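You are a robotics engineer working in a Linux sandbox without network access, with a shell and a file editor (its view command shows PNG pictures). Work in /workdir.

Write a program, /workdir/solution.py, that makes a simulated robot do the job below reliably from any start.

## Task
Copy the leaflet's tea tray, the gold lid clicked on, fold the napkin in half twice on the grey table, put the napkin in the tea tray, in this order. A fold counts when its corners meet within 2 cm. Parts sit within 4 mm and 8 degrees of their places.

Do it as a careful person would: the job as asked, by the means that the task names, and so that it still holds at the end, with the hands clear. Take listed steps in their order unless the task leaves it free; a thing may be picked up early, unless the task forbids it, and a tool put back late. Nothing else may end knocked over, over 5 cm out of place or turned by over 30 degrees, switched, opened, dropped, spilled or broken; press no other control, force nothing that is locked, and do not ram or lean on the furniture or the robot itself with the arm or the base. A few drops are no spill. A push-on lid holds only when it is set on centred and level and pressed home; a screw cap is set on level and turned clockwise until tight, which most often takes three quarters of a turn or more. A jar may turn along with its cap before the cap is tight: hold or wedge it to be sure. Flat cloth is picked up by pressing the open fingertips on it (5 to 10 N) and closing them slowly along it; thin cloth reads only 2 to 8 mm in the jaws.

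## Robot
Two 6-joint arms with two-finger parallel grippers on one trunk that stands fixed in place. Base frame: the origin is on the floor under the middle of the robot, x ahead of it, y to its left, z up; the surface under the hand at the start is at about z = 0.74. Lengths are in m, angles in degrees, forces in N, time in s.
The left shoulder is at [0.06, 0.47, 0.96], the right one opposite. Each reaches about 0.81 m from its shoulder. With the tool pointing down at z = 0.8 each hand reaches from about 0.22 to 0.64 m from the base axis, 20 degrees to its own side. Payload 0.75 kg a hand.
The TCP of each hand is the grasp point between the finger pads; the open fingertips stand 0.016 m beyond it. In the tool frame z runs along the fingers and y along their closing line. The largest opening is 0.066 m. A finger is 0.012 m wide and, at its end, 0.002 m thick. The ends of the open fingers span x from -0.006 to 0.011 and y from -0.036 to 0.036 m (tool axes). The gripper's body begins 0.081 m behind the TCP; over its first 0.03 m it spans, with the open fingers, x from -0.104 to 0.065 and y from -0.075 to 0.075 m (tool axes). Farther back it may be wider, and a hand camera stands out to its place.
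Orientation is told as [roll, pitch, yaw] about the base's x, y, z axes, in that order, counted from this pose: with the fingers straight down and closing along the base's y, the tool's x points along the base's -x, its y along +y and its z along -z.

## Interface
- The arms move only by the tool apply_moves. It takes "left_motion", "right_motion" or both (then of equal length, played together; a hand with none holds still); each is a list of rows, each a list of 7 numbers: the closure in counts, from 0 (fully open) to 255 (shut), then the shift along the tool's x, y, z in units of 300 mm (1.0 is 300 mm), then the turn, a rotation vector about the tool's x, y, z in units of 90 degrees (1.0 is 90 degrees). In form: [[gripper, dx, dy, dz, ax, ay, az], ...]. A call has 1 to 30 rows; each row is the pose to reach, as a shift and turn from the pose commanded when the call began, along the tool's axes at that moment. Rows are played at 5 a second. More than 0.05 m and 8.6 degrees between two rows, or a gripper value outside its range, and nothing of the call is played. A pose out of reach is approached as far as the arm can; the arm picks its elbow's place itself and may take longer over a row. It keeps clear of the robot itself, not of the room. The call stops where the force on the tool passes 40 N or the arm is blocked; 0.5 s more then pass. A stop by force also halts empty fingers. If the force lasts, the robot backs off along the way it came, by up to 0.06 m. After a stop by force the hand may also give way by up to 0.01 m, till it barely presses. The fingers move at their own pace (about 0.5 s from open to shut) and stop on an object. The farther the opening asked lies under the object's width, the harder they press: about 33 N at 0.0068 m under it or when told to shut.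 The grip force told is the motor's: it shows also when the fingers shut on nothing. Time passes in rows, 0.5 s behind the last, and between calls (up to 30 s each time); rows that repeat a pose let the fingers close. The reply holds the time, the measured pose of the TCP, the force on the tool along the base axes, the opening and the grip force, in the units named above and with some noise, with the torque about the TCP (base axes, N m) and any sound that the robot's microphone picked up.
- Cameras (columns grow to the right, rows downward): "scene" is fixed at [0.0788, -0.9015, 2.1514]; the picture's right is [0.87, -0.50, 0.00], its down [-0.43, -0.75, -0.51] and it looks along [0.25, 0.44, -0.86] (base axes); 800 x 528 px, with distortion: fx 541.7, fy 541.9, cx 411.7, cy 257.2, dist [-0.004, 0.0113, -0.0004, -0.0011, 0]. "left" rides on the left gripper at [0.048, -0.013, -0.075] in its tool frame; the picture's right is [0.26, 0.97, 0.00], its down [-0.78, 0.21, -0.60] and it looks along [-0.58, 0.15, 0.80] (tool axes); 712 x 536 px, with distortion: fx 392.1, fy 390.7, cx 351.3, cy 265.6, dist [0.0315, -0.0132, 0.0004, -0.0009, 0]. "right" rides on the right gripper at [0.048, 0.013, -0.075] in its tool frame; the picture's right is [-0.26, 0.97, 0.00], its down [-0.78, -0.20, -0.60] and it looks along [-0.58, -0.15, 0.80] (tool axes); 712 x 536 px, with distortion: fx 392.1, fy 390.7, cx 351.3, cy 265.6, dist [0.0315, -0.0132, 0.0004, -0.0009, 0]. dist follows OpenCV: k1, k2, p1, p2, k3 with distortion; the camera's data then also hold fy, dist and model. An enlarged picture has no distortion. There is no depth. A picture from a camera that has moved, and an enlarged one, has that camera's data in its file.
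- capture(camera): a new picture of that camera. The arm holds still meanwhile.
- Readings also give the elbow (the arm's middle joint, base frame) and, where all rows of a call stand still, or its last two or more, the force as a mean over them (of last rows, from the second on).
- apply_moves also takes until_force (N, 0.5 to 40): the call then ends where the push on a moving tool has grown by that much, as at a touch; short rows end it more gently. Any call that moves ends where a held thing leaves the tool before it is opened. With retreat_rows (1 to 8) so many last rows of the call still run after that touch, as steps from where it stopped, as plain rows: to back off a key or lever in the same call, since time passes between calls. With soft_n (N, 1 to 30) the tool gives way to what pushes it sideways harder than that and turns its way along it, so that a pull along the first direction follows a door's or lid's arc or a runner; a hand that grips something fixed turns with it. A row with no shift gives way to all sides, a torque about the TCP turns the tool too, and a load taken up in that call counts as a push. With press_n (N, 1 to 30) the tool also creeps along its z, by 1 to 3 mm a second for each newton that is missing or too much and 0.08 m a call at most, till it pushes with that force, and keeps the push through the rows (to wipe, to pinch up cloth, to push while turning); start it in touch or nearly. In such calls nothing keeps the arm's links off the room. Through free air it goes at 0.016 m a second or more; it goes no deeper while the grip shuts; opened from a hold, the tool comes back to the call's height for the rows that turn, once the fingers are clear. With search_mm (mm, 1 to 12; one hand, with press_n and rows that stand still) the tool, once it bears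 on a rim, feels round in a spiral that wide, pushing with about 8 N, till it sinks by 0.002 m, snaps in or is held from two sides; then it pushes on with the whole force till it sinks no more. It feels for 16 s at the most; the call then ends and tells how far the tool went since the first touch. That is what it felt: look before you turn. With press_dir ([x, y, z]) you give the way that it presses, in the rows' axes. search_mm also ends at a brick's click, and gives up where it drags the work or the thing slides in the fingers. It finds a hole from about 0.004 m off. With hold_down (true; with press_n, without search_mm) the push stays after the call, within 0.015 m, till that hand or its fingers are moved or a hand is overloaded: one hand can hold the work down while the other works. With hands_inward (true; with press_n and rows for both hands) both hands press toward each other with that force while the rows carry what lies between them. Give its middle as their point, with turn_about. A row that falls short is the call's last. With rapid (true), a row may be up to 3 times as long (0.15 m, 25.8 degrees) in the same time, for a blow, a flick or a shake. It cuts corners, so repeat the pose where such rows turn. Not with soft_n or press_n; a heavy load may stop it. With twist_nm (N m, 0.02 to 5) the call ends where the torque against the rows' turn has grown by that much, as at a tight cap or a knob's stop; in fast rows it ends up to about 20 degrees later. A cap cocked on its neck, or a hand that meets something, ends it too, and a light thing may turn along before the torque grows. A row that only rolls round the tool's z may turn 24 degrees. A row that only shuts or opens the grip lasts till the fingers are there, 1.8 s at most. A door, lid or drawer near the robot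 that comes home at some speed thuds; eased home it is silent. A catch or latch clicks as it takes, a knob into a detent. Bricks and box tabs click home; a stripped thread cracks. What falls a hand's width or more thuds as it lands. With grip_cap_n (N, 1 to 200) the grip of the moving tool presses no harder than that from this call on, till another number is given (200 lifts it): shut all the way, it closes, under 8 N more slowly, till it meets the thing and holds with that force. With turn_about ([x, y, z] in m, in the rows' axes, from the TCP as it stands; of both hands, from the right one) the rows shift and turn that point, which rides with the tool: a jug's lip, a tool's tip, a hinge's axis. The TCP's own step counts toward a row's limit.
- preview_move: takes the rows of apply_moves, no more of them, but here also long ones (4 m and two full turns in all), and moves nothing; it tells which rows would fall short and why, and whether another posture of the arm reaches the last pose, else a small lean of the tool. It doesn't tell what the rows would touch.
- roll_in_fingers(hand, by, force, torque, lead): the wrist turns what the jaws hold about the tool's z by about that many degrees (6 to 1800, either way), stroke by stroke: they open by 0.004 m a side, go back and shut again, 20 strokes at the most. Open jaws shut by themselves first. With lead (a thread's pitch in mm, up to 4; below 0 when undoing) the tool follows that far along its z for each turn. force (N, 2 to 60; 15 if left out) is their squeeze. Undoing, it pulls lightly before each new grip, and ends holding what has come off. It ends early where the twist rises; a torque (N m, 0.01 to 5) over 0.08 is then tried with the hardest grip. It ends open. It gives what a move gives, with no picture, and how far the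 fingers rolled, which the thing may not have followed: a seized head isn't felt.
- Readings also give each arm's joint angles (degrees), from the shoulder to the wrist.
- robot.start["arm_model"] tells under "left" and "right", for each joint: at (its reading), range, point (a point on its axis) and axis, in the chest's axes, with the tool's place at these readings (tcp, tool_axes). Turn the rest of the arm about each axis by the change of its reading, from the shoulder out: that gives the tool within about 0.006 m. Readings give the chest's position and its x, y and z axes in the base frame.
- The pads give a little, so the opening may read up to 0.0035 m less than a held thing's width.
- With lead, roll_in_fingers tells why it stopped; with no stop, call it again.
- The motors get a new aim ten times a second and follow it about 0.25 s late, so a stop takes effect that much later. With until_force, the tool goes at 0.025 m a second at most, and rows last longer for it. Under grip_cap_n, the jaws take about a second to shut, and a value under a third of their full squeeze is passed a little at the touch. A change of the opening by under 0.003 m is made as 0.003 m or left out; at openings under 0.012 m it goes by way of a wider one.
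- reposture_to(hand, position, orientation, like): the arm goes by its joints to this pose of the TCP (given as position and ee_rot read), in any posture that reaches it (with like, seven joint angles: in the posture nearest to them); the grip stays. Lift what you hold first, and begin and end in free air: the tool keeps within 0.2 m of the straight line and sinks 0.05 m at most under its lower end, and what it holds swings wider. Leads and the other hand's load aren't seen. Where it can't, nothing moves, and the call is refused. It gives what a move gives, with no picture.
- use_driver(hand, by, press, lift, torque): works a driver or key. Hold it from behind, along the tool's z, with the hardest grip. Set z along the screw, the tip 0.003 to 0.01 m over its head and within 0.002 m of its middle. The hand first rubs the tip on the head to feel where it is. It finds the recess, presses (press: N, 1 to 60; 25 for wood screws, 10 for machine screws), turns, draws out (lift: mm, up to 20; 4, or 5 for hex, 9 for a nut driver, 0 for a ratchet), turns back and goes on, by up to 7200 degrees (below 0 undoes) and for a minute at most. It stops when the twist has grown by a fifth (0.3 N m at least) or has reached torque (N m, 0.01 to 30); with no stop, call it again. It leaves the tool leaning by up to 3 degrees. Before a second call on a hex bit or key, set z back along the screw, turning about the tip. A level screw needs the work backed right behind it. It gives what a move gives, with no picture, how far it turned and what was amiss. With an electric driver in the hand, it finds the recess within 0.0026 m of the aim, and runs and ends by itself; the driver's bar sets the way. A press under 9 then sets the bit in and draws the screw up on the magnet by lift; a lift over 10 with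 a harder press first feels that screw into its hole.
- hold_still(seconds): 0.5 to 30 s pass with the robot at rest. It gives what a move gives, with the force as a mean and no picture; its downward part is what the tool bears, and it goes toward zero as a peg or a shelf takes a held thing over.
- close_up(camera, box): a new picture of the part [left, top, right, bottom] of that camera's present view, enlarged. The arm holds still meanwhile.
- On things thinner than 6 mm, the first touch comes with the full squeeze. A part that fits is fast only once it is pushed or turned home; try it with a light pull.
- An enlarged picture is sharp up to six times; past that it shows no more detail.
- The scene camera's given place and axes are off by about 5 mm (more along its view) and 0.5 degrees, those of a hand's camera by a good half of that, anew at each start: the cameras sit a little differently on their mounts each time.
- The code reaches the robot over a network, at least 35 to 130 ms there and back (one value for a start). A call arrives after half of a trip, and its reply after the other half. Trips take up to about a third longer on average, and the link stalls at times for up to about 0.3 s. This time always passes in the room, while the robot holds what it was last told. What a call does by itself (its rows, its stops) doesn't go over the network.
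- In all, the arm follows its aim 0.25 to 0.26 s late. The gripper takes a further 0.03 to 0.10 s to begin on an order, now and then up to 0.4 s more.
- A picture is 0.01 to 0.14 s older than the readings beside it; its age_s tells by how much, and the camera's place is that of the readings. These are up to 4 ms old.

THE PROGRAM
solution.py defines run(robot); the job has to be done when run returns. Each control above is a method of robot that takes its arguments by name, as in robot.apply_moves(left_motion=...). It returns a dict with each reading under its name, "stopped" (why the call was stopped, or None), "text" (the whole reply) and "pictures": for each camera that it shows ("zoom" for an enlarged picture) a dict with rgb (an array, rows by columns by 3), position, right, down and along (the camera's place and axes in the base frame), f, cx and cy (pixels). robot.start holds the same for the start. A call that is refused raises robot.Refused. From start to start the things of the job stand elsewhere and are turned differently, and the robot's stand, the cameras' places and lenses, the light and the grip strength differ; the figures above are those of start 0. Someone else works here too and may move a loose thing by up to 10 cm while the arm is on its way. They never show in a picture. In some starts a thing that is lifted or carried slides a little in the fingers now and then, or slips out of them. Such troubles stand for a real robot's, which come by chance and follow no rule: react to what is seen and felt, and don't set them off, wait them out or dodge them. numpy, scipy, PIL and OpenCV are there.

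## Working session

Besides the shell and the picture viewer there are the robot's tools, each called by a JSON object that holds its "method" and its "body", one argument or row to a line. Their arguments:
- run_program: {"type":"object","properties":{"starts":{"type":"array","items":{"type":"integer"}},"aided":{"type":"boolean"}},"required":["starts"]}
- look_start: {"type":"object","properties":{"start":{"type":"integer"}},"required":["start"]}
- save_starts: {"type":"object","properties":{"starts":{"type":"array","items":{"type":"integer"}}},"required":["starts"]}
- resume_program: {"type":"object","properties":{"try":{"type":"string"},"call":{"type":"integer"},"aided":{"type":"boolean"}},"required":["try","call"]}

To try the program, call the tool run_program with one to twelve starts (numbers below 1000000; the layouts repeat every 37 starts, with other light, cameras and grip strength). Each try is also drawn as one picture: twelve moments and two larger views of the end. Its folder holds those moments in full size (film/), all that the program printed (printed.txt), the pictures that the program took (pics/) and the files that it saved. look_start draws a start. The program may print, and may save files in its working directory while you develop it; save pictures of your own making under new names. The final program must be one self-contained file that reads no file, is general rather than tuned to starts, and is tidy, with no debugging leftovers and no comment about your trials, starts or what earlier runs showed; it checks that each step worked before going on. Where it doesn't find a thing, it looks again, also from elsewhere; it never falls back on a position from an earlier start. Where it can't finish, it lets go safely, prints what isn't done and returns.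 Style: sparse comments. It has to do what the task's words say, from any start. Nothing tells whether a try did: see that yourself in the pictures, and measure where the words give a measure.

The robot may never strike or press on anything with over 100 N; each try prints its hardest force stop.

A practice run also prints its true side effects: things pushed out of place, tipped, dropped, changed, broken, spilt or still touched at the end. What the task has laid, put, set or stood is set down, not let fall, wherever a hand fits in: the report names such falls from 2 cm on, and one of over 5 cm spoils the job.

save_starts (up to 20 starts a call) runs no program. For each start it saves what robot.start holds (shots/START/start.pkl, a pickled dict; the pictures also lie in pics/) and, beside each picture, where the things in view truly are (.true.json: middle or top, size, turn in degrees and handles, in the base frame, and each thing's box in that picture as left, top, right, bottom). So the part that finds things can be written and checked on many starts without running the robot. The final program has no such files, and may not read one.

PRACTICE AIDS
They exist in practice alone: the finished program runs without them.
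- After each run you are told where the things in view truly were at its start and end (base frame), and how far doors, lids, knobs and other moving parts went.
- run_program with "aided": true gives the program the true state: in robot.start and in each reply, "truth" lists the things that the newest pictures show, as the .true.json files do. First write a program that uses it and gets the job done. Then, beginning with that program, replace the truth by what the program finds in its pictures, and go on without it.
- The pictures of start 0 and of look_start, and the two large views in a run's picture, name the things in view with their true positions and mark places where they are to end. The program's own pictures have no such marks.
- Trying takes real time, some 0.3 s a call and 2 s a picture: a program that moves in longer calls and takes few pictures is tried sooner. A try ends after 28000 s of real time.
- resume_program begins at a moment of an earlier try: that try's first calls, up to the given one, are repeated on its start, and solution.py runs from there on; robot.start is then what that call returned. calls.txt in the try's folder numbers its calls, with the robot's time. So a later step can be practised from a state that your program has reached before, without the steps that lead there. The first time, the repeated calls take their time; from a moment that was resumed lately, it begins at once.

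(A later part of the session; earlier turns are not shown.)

View /workdir/dev/n068.jpg

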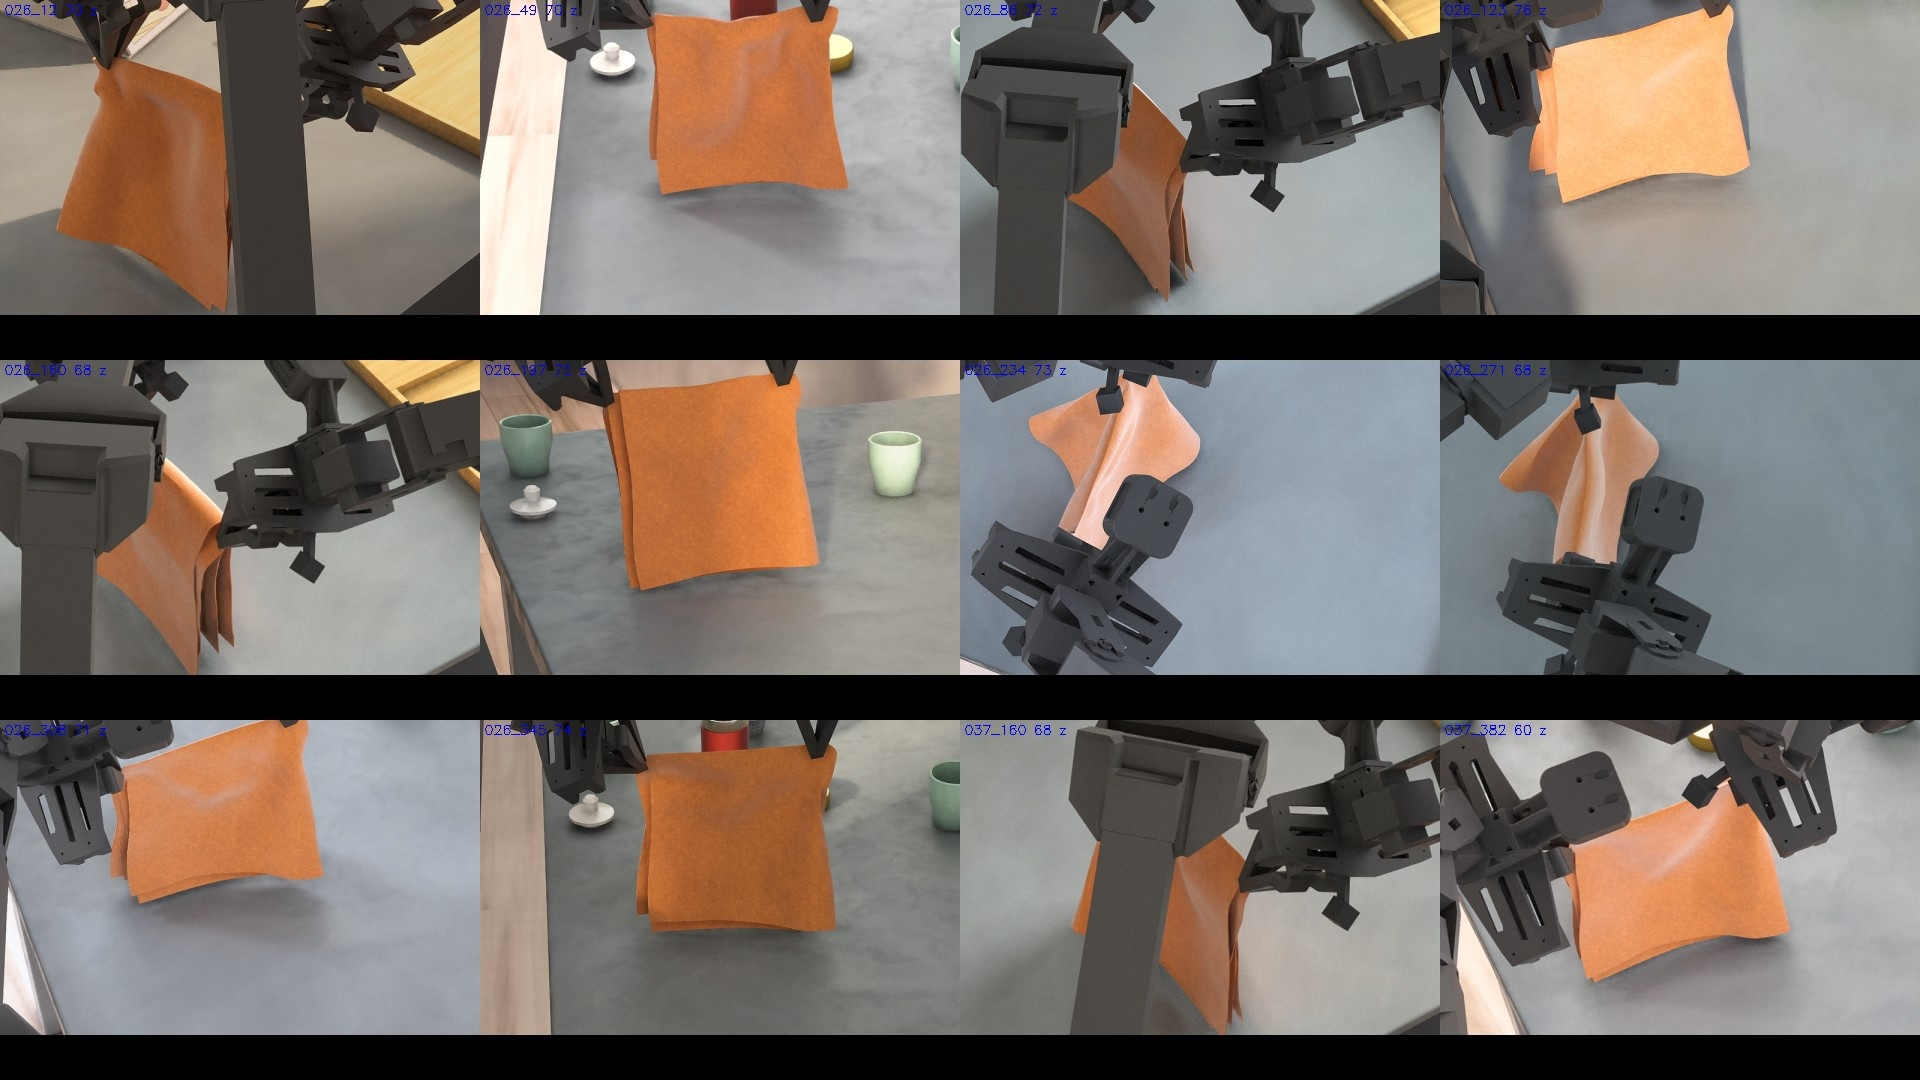

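```bash
cd /workdir && ls && wc -l src/* dev/t_e2.py dev/util.py && cat dev/t_e2.py
```

```text
dev
pics
runs
shots
solution.py
src
start0
   111 src/a_kin.py
   380 src/b_see.py
   244 src/c_arm.py
   409 src/d_job.py
   355 src/e_cloth.py
   184 dev/t_e2.py
   154 dev/util.py
  1837 total
V={}
class N5(Napkin):
    def fold_once(self, poses, crease, y):
        half = norm(self.left.tips() - self.right.tips()) / 2 + 0.0015
        self.lift(self.arms, 0.02)
        glide([{arm: arm.tilted(at(arm.tips(), TABLE_Z + 0.187), poses[arm][1], X) for arm in self.arms}], 0.012)

        def pose(ahead, height, tilt=0.0):
            up = {arm: max(V['tilt1'] * arm.outward, 0) * min(height / 0.15, 1) for arm in self.arms}
            return {arm: arm.tilted(np.array([crease - 0.215 + ahead, y + arm.outward * half, self.floor[arm] + height + up[arm]]),
                                    about_y(np.radians(tilt)) @ hand_axes(-90 * arm.outward, 14), -X) for arm in self.arms}

        way = np.array([(0, 0.165), (0.085, 0.151), (0.125, 0.122), (0.17, 0.072), (0.215, 0.014)])
        glide([pose(0, 0.185), pose(*way[0])], 0.012)
        run = np.r_[0, np.cumsum(norm(np.diff(way, axis=0)))]
        marks = np.r_[np.linspace(0, run[-1] - 0.012, 1 + int(np.ceil((run[-1] - 0.012) / 0.04)))[1:], run[-1] - 0.003, run[-1]]
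        stops = [pose(np.interp(s, run, way[:, 0]), np.interp(s, run, way[:, 1]), 8 * max(2 * s / run[-1] - 1, 0)) for s in marks]
        send({arm: arm.aims_for([arm.drawn_in(tips - axes @ PINCH, axes) for tips, axes in (stop[arm] for stop in stops)]) for arm in self.arms}, rapid=True)
        send({arm: [arm.aim] for arm in self.arms}, [0.018])
        glide([pose(0.239, 0.018, 8), pose(0.243, 0.04)], 0.008)
        for arm in self.arms:
            arm.open_to(FULL_OPENING)
            arm.resync()

    def together(self, tips, axes, wish=0):
        for angle in sorted(range(-60, 61), key=lambda a: abs(a - wish)):
            poses = {arm: (tips[arm], turn(np.radians([angle, 0, 0])) @ axes[arm]) for arm in self.arms}
            if all(arm.reaches(p - a @ PINCH, a, 0.004) for arm, (p, a) in poses.items()):
                self.tilt = angle
                return poses
        raise Trouble('no tilt')

    def strip(self, mid):
        o = self.look_at(self.right, mid + box_corners((-.086, -.172), (.086, -.02)), 30, Outline(self.bench.tray)); self.bench.park(self.right)
        self.look_at(self.left, mid + box_corners((-.086, -.02), (.086, .172)), 0, o)
        c = o.corners(); along = unit(c[2] + c[3] - c[0] - c[1]); across = turned(along, -90)
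        rel = o.rim - c.mean(0); a, b = rel @ across, rel @ along
        def middle(side):
            edge = np.median(a[(abs(b) < 0.03) & (a * side > 0)])
            ends = b[abs(a - edge + side * 0.028) < 0.008]
            LOG('  length', side, round(np.ptp(ends) * 1000))
            return c.mean(0) + edge * across + (ends.max() + ends.min()) / 2 * along
        near, far = middle(-1), middle(1)
        LOG('  bulge', round(((c[0] + c[3]) / 2 - near) @ across * 1000, 1), 'crease', round(((c[1] + c[2]) / 2 - far) @ across * 1000, 1), 'width', round((far - near) @ across * 1000), 'skew', round((far - near) @ along * 1000, 1))
        return c, near, far, along, across

    def stroke(self, arm, shift):
        goal = arm.tips()[:2] + shift
        for _ in range(4):
            miss = (goal - arm.tips()[:2]) @ unit(shift)
            LOG('   stroke miss', round(miss * 1000, 1))
            if miss < 0.001:
                break
            place, axes = forward(arm.side, arm.aim)
            send({arm: [inverse(arm.side, place + at(unit(shift) * (miss + 0.001) * t, 0), axes) for t in (0.25, 0.5, 0.75, 1)]})

    def flush(self, c, near, far, along, across):
        L, R = self.left, self.right
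        points = {L: near + 0.005 * across - 0.004 * along, R: c[0] + 0.014 * across + 0.042 * along}
        poses = {arm: (p, self.side_axes(arm, p, across, 32)) for arm, p in points.items()}
        self.approach(poses, 0.03, 0.025)
        d = edge_beyond(L.look(), near, -across, CLOTH_Z); LOG('  margin seen', d and round(d * 1000, 1))
        poses[L] = points[L] - (d or 0) * across, poses[L][1]
        for arm in self.arms: arm.open_to(0)
        forces = {L: 7, R: 4}
        self.touch_down(poses, forces); L.look(); R.look(); GAPS('s pressed')
        t0 = L.tips()
        self.stroke(R, -V['s'] * along); R.look(); GAPS('s stroked'); LOG('   L moved', ((L.tips() - t0) * 1000).round(1), ((L.tips()[:2] - poses[L][0]) * 1000).round(1))
        press(forces)
        self.withdraw()

    def fold_again(self, c, near, far, along, across):
        L, R = self.left, self.right
        hd = heading_of(across)
        shape = {R: (V['lean'], 0), L: (6, 0)}
        poses = {L: (far - 0.016 * across, hand_axes(hd, 6)), R: (near + V['inset'] * across, hand_axes(hd, *shape[R]))}
        self.approach(poses, 0.053, 0.025)
        d = edge_beyond(R.look(), near, -across, CLOTH_Z, 0.02); LOG('  edge seen', d and round(d * 1000, 1))
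        poses[R] = poses[R][0] - (d or 0) * across, poses[R][1]
        forces = {R: 7, L: 9}
        self.touch_down(poses, forces); view = R.look(); GAPS('2 pressed')
        LOG('  inset', [(lambda e: e and round(e * 1000, 1))(edge_beyond(view, R.tips()[:2] + s * 0.02 * along, -across, CLOTH_Z, 0.004)) for s in (-1, 1)])
        self.work_jaws(forces, 0)
        R.look(); GAPS('2 pinched'); LOG('  open', [arm.read('opening') for arm in self.arms], [((a.tips()[:2] - poses[a][0]) * 1000).round(1).tolist() for a in self.arms])
        half = norm(L.tips() - R.tips()) / 2 + V['t2']; mid = (L.tips() + R.tips())[:2] / 2
        self.lift(self.arms, 0.02)
        axes = {arm: hand_axes(0, *shape[arm]) for arm in self.arms}
        def pose(y, height, wish=0):
            return self.together({arm: np.array([mid[0] + arm.outward * half, y, self.floor[arm] + height]) for arm in self.arms}, axes, wish)
        glide([pose(mid[1], 0.05), pose(mid[1] + 0.01, 0.12), pose(mid[1] + 0.02, 0.19)], 0.012)
        R.look(); GAPS('2 hang0'); LOG('  open', [arm.read('opening') for arm in self.arms], self.tilt)
        end = -0.02
        way = np.array([(0, 0.166), (0.075, 0.152), (0.115, 0.125), (0.16, 0.075), (0.215, 0.018)])
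        glide([pose(end + 0.215, 0.186), pose(end + 0.215, 0.166)], 0.012)
        run = np.r_[0, np.cumsum(norm(np.diff(way, axis=0)))]
        marks = np.r_[np.linspace(0, run[-1] - 0.012, 1 + int(np.ceil((run[-1] - 0.012) / 0.045)))[1:], run[-1] - 0.003, run[-1]]
        stops = [pose(end + 0.215 - np.interp(s, run, way[:, 0]), np.interp(s, run, way[:, 1])) for s in marks]
        send({arm: arm.aims_for([arm.drawn_in(tips - ax @ PINCH, ax) for tips, ax in (stop[arm] for stop in stops)]) for arm in self.arms}, rapid=True)
        send({arm: [arm.aim] for arm in self.arms}, [0.018])
        glide([pose(end - 0.02, 0.024), pose(end - 0.024, 0.045)], 0.008)
        for arm in self.arms:
            arm.open_to(FULL_OPENING)
            arm.resync()
        glide([{arm: (arm.tips() + [0.03 * arm.outward, 0.05 * arm.outward, 0.05], arm.pose()[1]) for arm in self.arms}], 0.025)
        for arm in self.arms:
            self.bench.park(arm)
        return np.array([mid[0], end + 0.065])

    @staticmethod
    def work_jaws(forces, opening, still=(0, 0), pace=0.0052, extra=0.002):
        for _ in range(5):
            start = max(arm.read("opening") for arm in forces)
            end = max(opening, 0.014)
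            widths = np.r_[np.linspace(start, end, 2 + int(abs(start - end) / pace)) if abs(start - end) > 0.004 else [], opening]
            shifts = (start - np.r_[widths[1:], opening]) / 2 + extra * np.sign(start - opening)
            poses = {arm: forward(arm.side, arm.aim) for arm in forces}
            plans = {arm: [inverse(arm.side, place + shift * at(still, 0), axes) for shift in shifts] for arm, (place, axes) in poses.items()}
            if not send(plans, widths)["stopped"]:
                break
            for arm in forces:
                arm.open_to(min(other.read("opening") for other in forces))
            press(forces)
        for arm in forces:
            arm.open_to(opening)

    def put_in_tray(self, outline):
        arm, tray, corners, depth = self.right, self.bench.tray, outline.corners(), 0.042
        along = unit(corners[1] - corners[0])
        inward, crease = turned(along, 90), corners[:2].mean(0)
        band = (outline.rim[abs((outline.rim - crease) @ along) < 0.02] - crease) @ inward
        point = crease + (np.median(band[band < 0.08]) + depth / 2 - 0.008) * inward
        poses = {arm: (point, turn(at(along, 0) * np.radians(2)) @ hand_axes(heading_of(along), 20))}
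        self.approach(poses, depth + 0.016)
        self.touch_down({arm: poses[arm]}, {arm: 5})
        arm.look(); GAPS('3 pressed'); inner = arm.tips()[:2] + inward * arm.read('opening') / 2
        self.work_jaws({arm: 5}, 0, inward, extra=V['extra'])
        LOG('PINCH 3', arm.read('opening'), 'inner moved', ((arm.tips()[:2] + inward * arm.read('opening') / 2 - inner) * 1000).round(1)); arm.look(); GAPS('3 pinched')
        self.lift([arm], 0.02)
        basin = tray.place + tray.axes @ at(BASIN.mean(0), 0)

        def pose(y, height, roll):
            return {arm: arm.tilted(basin + tray.axes @ [0, y, height], turn(np.radians([roll, 0, 0])) @ hand_axes(0, 8), Y)}

        end = depth - 0.105
        if V['mode'] == 'low':
            self.lift([arm], 0.038, -0.01 * inward)
            glide([pose(min(TRAY_HALF[1] + 0.03, arm.tips()[1] - basin[1] - 0.05), 0.04, 15), pose(TRAY_HALF[1] - 0.06, 0.045, 15)], 0.01)
            arm.look(); GAPS('3 rim')
            glide([pose(end + 0.04, 0.038, 15), pose(end, 0.02, 30)], 0.01)
        else:
            y = arm.tips()[1] - basin[1]
            glide([pose(y, 0.1, 0), pose(y - 0.02, 0.175, 0), pose(end + 0.185, 0.175, 0), pose(end + 0.185, 0.143, 0)], 0.014)
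            ZOOM(arm.tips() - 0.07 * UP, 0.12); GAPS('3 hang')
            way = [(0.04, 0.138, 0), (0.075, 0.125, 4), (0.11, 0.1, 10), (0.145, 0.066, 18), (0.175, 0.032, 26), (0.183, 0.023, 30), (0.185, 0.02, 30)]
            stops = [pose(end + 0.185 - a, h, r)[arm] for a, h, r in way]
            send({arm: arm.aims_for([(t - ax @ PINCH, ax) for t, ax in stops])}, rapid=True)
        arm.look(); GAPS('3 laid')
        arm.set_opening(0.018)
        glide([pose(end - depth, 0.035, 30), pose(end - depth - 0.01, 0.08, 20)], 0.008)
        arm.open_to(FULL_OPENING)
        arm.move((arm.pose()[0] + [0, -.05, .1], arm.pose()[1]))
        ZOOM(basin, .14); GAPS('END'); LOG('SPREAD END', SPREAD())

def main(robot):
    global GAPS,NAP,ZOOM,SPREAD
    def GAPS(tag): gaps(robot,tag)
    def NAP(): nap(robot,'  ')
    def ZOOM(p,h): zoom_at(robot,p,h)
    def SPREAD(): return spread(robot)
    k=variant(robot)
    s,inset,lean,t2,tilt1,mode,extra=[(8,10,33,1,0,'low',6),(8,10,33,1,0,'hang',2),(8,10,33,4,0,'hang',6),(11,10,33,1,0,'low',6),(11,10,33,4,0,'hang',4),(8,7.5,40,1,0,'low',9),
        (8,7.5,40,4,0,'hang',6),(0,7.5,40,1,0,'low',6),(0,7.5,40,4,0,'hang',6),(8,13,33,1,0,'low',4),(0,10,33,4,20,'hang',6),(0,10,33,4,-20,'low',6)][k]
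    V.update(s=s/1000,lean=lean,inset=inset/1000,t2=t2/1000,tilt1=tilt1/1000,mode=mode,extra=extra/1000); LOG('VARIANT',V)
    b=prepare(robot); N=N5(b); R,L=b.right,b.left
    c=N.survey([(.45,.1),(.45,-.1)]).corners() if own(robot) is None else own(robot)[[1,2,3,0],:2]
    N.fold_once(N.pinch_midline(c),.445,.05); N.withdraw(); mid=np.array([.385,.05])
    if hasattr(robot,'nap') and isinstance(robot.nap,np.ndarray): rect(mid,.086,.1715)
    st=N.strip(mid); GAPS('FOLD 1')
    if s:
        N.flush(*st); ZOOM(at(mid,.75),.16); st=N.strip(mid); GAPS('FLUSH')
    mid=N.fold_again(*st)
    if hasattr(robot,'nap') and isinstance(robot.nap,np.ndarray): rect(mid,.086,.086)
    o=N.look_at(R,mid+box_corners((-.1,-.1),(.1,.1)),60,Outline(b.tray)); GAPS('FOLD 2'); LOG('SPREAD',spread(robot))
    N.put_in_tray(o)
```

```bash
cd /workdir && cat src/a_kin.py src/c_arm.py
```

```text
import cv2
import numpy as np
from scipy.optimize import least_squares
from scipy.spatial.transform import Rotation

UP = np.array([0.0, 0.0, 1.0])
DOWN_AXES = np.diag([-1.0, 1.0, -1.0])
SHOULDER = {"left": np.array([0.06, 0.47, 0.96]), "right": np.array([0.06, -0.47, 0.96])}
UPPER_ARM, FOREARM, HAND = np.array([0.0595, 0.0, 0.3]), 0.3, 0.2
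JOINT_LOW = np.radians([-170, -100, 14, -170, 8, -170])
JOINT_HIGH = np.radians([170, 68, 172, 170, 122, 170])
REACH, FULL_OPENING = 0.598, 0.066
BIAS_SPREAD = 0.03
STIFFNESS = np.array([216.0, 216, 216, 72, 72, 72])
PINCH = np.array([0.0035, 0.0, 0.015])


class Trouble(Exception):
    """A step did not work."""


def norm(v):
    return np.linalg.norm(v, axis=-1)


def unit(v):
    return v / (norm(v)[..., None] + 1e-12)


def at(xy, z):
    return np.array([xy[0], xy[1], z])


def cross(a, b):
    return a[..., 0] * b[..., 1] - a[..., 1] * b[..., 0]


def compose(outer, inner):
    return outer[0] + outer[1] @ inner[0], outer[1] @ inner[1]


def relative(frame, pose):
    return frame[1].T @ (pose[0] - frame[0]), frame[1].T @ pose[1]


def swing(a, b):
    """The shortest turn that takes direction a to b."""
    normal = np.cross(a, b)
    return turn(unit(normal if norm(normal) > 1e-9 else np.array([1.0, 0, 0])) * np.arctan2(norm(normal), a @ b))


def axes_about(axis):
    return swing(UP, axis)


def turn(vector):
    return cv2.Rodrigues(np.asarray(vector, float))[0]


def turn_vector(matrix):
    return Rotation.from_matrix(matrix).as_rotvec()


def about_y(a):
    return turn([0, a, 0])


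def about_z(a):
    return turn([0, 0, a])


def hand_axes(heading, lean=0.0, spin=0.0):
    """Tool axes with the fingers leaning from straight down toward the heading (degrees)."""
    a, b, c = np.radians([heading, lean, spin])
    return about_z(a) @ about_y(-b) @ about_z(c) @ DOWN_AXES


def forward(side, q):
    upper = about_z(q[0]) @ about_y(q[1])
    fore = upper @ about_y(q[2])
    axes = fore @ about_z(q[3]) @ about_y(q[4]) @ about_z(q[5])
    return SHOULDER[side] + upper @ UPPER_ARM + FOREARM * fore[:, 2] + HAND * axes[:, 2], axes


def joint_axes(side, q):
    """A point on each joint's axis, and the axes."""
    frames = [about_z(q[0])]
    for about, angle in zip((about_y, about_y, about_z, about_y, about_z), q[1:]):
        frames.append(frames[-1] @ about(angle))
    elbow = SHOULDER[side] + frames[1] @ UPPER_ARM
    wrist = elbow + FOREARM * frames[2][:, 2]
    return np.array([SHOULDER[side]] * 2 + [elbow] * 2 + [wrist] * 2), np.array([f[:, i] for f, i in zip(frames, (2, 1, 1, 2, 1, 2))])


def inverse(side, place, axes):
    wrist = place - HAND * axes[:, 2] - SHOULDER[side]
    span, upper, crook = norm(wrist), norm(UPPER_ARM), np.arctan2(UPPER_ARM[0], UPPER_ARM[2])
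    rise = np.arccos(np.clip((upper ** 2 + span ** 2 - FOREARM ** 2) / (2 * upper * span), -1, 1))
    bend = np.arccos(np.clip((span ** 2 - upper ** 2 - FOREARM ** 2) / (2 * upper * FOREARM), -1, 1))
    q = [np.arctan2(wrist[1], wrist[0]), np.arctan2(norm(wrist[:2]), wrist[2]) - rise - crook, bend + crook]
    m = (about_z(q[0]) @ about_y(q[1] + q[2])).T @ axes
    return np.array(q + [np.arctan2(m[1, 2], m[0, 2]), np.arccos(np.clip(m[2, 2], -1, 1)), np.arctan2(m[2, 1], -m[2, 0])])


def joint_slack(q):
    """How far each joint's aim lies from the joint under gravity, and the half width of its friction band."""
    upper, fore, hand = np.sin([q[1] + 0.196, q[1] + q[2], q[1] + q[2] + q[4]])
    shoulder = 0.92 * upper + 0.6 * fore + 0.14 * hand
    sag = [0, -shoulder, -0.6 * fore - 0.1 * hand, 0, -0.4 * hand, 0]
    band = [0.26, 0.1 + 0.57 * abs(shoulder), 0.52, 0.2, 0.2, 0.35]
    return np.radians(sag), np.radians(band)


def hand_points(opening):
    """Points on the outside of the fingers, the camera and the gripper's body, in the tool frame."""
    points = []
    for s in (0, 0.006, 0.012, 0.02, 0.03, 0.04, 0.052, 0.065, 0.08):
        for x in np.linspace(-0.0012 - 0.36 * s, 0.0086 + 0.205 * s, 3):
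            points += [(x, side * (opening / 2 + y), 0.015 - s) for side in (1, -1) for y in (0.1 * s, 0.0023 + 0.42 * s)]
    points += [(x, y, -0.07) for x in (0.035, 0.05, 0.065) for y in (-0.03, -0.01, 0.01, 0.03)]
    points += [(x, y, -0.081) for x in np.linspace(-0.104, 0.03, 7) for y in np.linspace(-0.075, 0.075, 7)]
    points += [(0.065, y, z) for y in np.linspace(-0.06, 0.06, 5) for z in (-0.081, -0.11, -0.14)]
    return np.array(points)


def body_points(kind):
    a, z = (g.ravel() for g in np.meshgrid(np.linspace(0, 2 * np.pi, 12, endpoint=False), np.linspace(0, kind.height, 4)))
    return np.c_[kind.radius * np.cos(a), kind.radius * np.sin(a), z]


class Arm:
    """One arm, moved in calibrated coordinates, with its joints' sag and friction fed forward."""

    STILL = np.radians([0.025, 0.025, 0.035, 0.08, 0.08, 0.25])

    def __init__(self, robot, readings, side):
        self.robot, self.readings, self.side = robot, readings, side
        self.shoulder, self.outward = SHOULDER[side], 1 if side == "left" else -1
        s = self.outward
        sight = np.array([[0.256 * s, 0.967, 0], [-0.7755, 0.205 * s, -0.597], [-0.577, 0.153 * s, 0.802]]).T
        self.camera = np.array([0.048, -0.013 * s, -0.075]), turn(turn_vector(sight))
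        self.bias = np.zeros(6)
        self.greys, self.grey = [], np.array([145.0, 150.0, 150.0])
        self.grip, self.held = 0.0, None
        self.aim, self.synced = None, False
        self.guess_aim()
        camera, share = View(robot.start["pictures"][side], self).fit_camera()
        if share > 0.6:
            self.camera = camera
        self.first = View(robot.start["pictures"][side], self)
        self.room = cv2.distanceTransform(self.first.clear.astype(np.uint8), cv2.DIST_L2, 3)

    def read(self, name):
        return self.readings[f"{self.side}_{name}"]

    def joints(self):
        axes = Rotation.from_euler("xyz", self.read("ee_rot"), degrees=True).as_matrix() @ DOWN_AXES
        return inverse(self.side, np.array(self.read("position")), axes)

    def pose(self):
        return forward(self.side, self.joints() + self.bias)

    def bearing(self, place):
        return np.degrees(np.arctan2(place[1] - self.shoulder[1], place[0] - self.shoulder[0]))

    def span(self, place, axes):
        return norm(place - HAND * axes[:, 2] - self.shoulder)

    def reaches(self, place, axes, margin=0.0):
        if self.span(place, axes) > REACH - margin:
            return False
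        q = inverse(self.side, place, axes)
        return bool(np.all(q > JOINT_LOW + 8 * margin) and np.all(q < JOINT_HIGH - 8 * margin))

    def drawn_in(self, place, axes):
        """The pose, pulled toward the shoulder if it is out of reach."""
        inward = at(unit((self.shoulder - place + HAND * axes[:, 2])[:2]), 0)
        for _ in range(300):
            if self.span(place, axes) < REACH - 0.001 and inverse(self.side, place, axes)[1] < JOINT_HIGH[1]:
                break
            place = place + 0.001 * inward
        return place, axes

    def tilted(self, tips, axes, toward, margin=0.004):
        """The fingertips' pose, tilted toward a direction as little as the reach needs."""
        pivot = np.cross(UP, at(toward, 0))
        turned = (turn(pivot * np.radians(angle)) @ axes for angle in sorted(range(-60, 61), key=abs))
        return tips, next((t for t in turned if self.reaches(tips - t @ PINCH, t, margin)), axes)

    def margins(self, pose, points):
        """How far the points would show from the picture's border and the open fingers, at their own distance."""
        eye, axes = compose(pose, self.camera)
        local = (points - eye) @ axes
        spots = local[:, :2] / np.maximum(local[:, 2:], 0.01) * self.first.f + self.first.centre
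        columns, rows = np.clip(spots, 0, np.array(self.room.shape[::-1]) - 1).astype(int).T
        return self.room[rows, columns] * norm(local) / self.first.f

    def note(self, reply):
        if "out of reach" in reply["text"]:
            reply["stopped"] = reply["stopped"] or "a pose was out of reach"
        self.readings.update(reply)
        return reply

    def look(self):
        view = View(self.robot.capture(camera=self.side)["pictures"][self.side], self)
        view.note_grey()
        return view

    def guess_aim(self):
        q = self.joints()
        self.aim, self.synced = q + joint_slack(q)[0], False

    def resync(self):
        """Makes the commanded pose known again; only in free air."""
        if self.synced:
            return
        self.guess_aim()
        place, axes = forward(self.side, self.aim)
        angles = Rotation.from_matrix(axes @ DOWN_AXES).as_euler("xyz", degrees=True)
        try:
            self.note(self.robot.reposture_to(hand=self.side, position=place.tolist(), orientation=angles.tolist(),
                                              like=self.read("joint angles")))
            self.synced = True
        except self.robot.Refused:
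            pass

    def line(self, stops, step=0.036, start=None):
        """Poses along straight lines through the stops, one a row, slowing down at each stop."""
        place, axes = start or self.pose()
        poses = []
        for i, (goal, goal_axes) in enumerate(stops):
            rotation = turn_vector(goal_axes @ axes.T)
            count = int(np.ceil(max(norm(goal - place) / step, np.degrees(norm(rotation)) / 6.5) + 1e-6))
            shares = np.arange(1, count + 1) / count
            if norm(goal - place) / count > (0.004 if i == len(stops) - 1 else 0.016):
                shares = np.r_[0.35 / count, shares[:-1], 1 - 0.4 / count, 1 - 0.1 / count, 1]
            poses += [self.drawn_in(place + s * (goal - place), turn(s * rotation) @ axes) for s in shares]
            place, axes = goal, goal_axes
        return poses

    def aims_for(self, poses, trim=False):
        q = self.joints()
        sag, band = joint_slack(q)
        lead = self.aim - q - sag
        excess = (lead - np.clip(lead, -band, band)) * trim
        aims, anchor, lead = [], q, np.zeros(6)
        for place, axes in poses:
            goal = inverse(self.side, place, axes) - self.bias
            moving = abs(goal - anchor) > self.STILL
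            lead = np.where(moving, np.sign(goal - anchor), lead)
            anchor = np.where(moving, goal, anchor)
            sag, band = joint_slack(goal)
            aims.append(goal + sag + band * lead + excess * (excess * lead > 0))
        return aims

    def row_for(self, aim):
        shift, axes = relative(forward(self.side, self.aim), forward(self.side, aim))
        return [self.grip, *(shift / 0.3).tolist(), *(turn_vector(axes) / (np.pi / 2)).tolist()]

    def move(self, *stops, step=0.036, **options):
        return play({self: self.aims_for(self.line(stops, step))}, **options)

    def settle(self, place, axes, within=0.0007, tries=4):
        for _ in range(tries):
            if norm(self.pose()[0] - place) < within and norm(turn_vector(axes @ self.pose()[1].T)) < 0.012:
                break
            play({self: self.aims_for(self.line([(place, axes)], 0.012), trim=True)})

    def pressing_aim(self, force):
        """The aim at which the fingertips press straight down from where they are, driven by the shoulder alone."""
        q = self.joints()
        points, pivots = joint_axes(self.side, q + self.bias)
        sag, band = joint_slack(q)
        return q + sag - force * np.cross(pivots, self.tips() - points)[:, 2] / STIFFNESS + band * [0, 1, 0, 0, 0, 0]

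    def tips(self):
        place, axes = self.pose()
        return place + axes @ PINCH

    def relax(self):
        """Stops pressing on whatever the hand touches."""
        q = self.joints()
        return play({self: [q + joint_slack(q)[0]]})

    def open_to(self, opening):
        self.grip = float(np.clip(255 * (1 - opening / FULL_OPENING), 0, 255))

    def set_opening(self, opening, **options):
        self.open_to(opening)
        return play({self: [self.aim]}, **options)

    def feel(self, rows, **options):
        """Plays rows under force control, after which the commanded pose is no longer known."""
        reply = self.note(self.robot.apply_moves(**{f"{self.side}_motion": rows}, **options))
        self.guess_aim()
        return reply


def play(plans, **options):
    """Plays joint aims, a row each, for one arm or both."""
    arms = list(plans)
    steps = [np.array([arm.aim for arm in arms])]
    for i in range(max(len(aims) for aims in plans.values())):
        last, aims = steps[-1], np.array([plans[arm][min(i, len(plans[arm]) - 1)] for arm in arms])
        for count in range(1 + int(abs(aims - last).max() / 0.3), 99):
            between = np.linspace(last, aims, count + 1)
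            changes = [relative(forward(arm.side, a[k]), forward(arm.side, b[k])) for k, arm in enumerate(arms) for a, b in zip(between, between[1:])]
            if all(norm(shift) < 0.047 and norm(turn_vector(axes)) < 0.14 for shift, axes in changes):
                break
        steps += list(between[1:])
    for begin in range(1, len(steps), 30):
        reply = send({arm: [aims[i] for aims in steps[begin:begin + 30]] for i, arm in enumerate(arms)}, **options)
        if reply["stopped"]:
            break
    return reply


def send(plans, openings=None, **options):
    """One call with the joint aims as they are, and with an opening for each row if these are given."""
    rows = {f"{arm.side}_motion": [] for arm in plans}
    for arm, aims in plans.items():
        for i, aim in enumerate(aims):
            if openings is not None:
                arm.open_to(openings[i])
            rows[f"{arm.side}_motion"].append(arm.row_for(aim))
    reply = arm.note(arm.robot.apply_moves(**rows, **options))
    for arm, aims in plans.items():
        arm.aim = aims[-1]
        if reply["stopped"]:
            arm.guess_aim()
    return reply


def glide(stops, step):
    """Takes the fingertips of one hand, or of both in step, through stops: {arm: (fingertips, axes)}."""
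    now = {arm: (arm.tips(), arm.pose()[1]) for arm in stops[0]}
    poses = {arm: [] for arm in now}
    for stop in stops:
        turns = {arm: turn_vector(stop[arm][1] @ now[arm][1].T) for arm in now}
        count = 1 + int(max(max(norm(stop[arm][0] - now[arm][0]) / step, np.degrees(norm(turns[arm])) / 4) for arm in now))
        shares = np.arange(1, count + 1) / count
        if stop is stops[-1]:
            shares = np.r_[shares[:-1], 1 - 0.4 / count, 1 - 0.1 / count, 1]
        for arm, (tips, axes) in now.items():
            for share in shares:
                turned = turn(share * turns[arm]) @ axes
                poses[arm].append(arm.drawn_in(tips + share * (stop[arm][0] - tips) - turned @ PINCH, turned))
        now = stop
    return play({arm: arm.aims_for(poses[arm]) for arm in poses})


def press(forces):
    """Presses the fingertips straight down where they touch."""
    aims = {arm: arm.pressing_aim(force) for arm, force in forces.items()}
    return play({arm: [*np.linspace(arm.aim, aim, 4)[1:], aim] for arm, aim in aims.items()})
```

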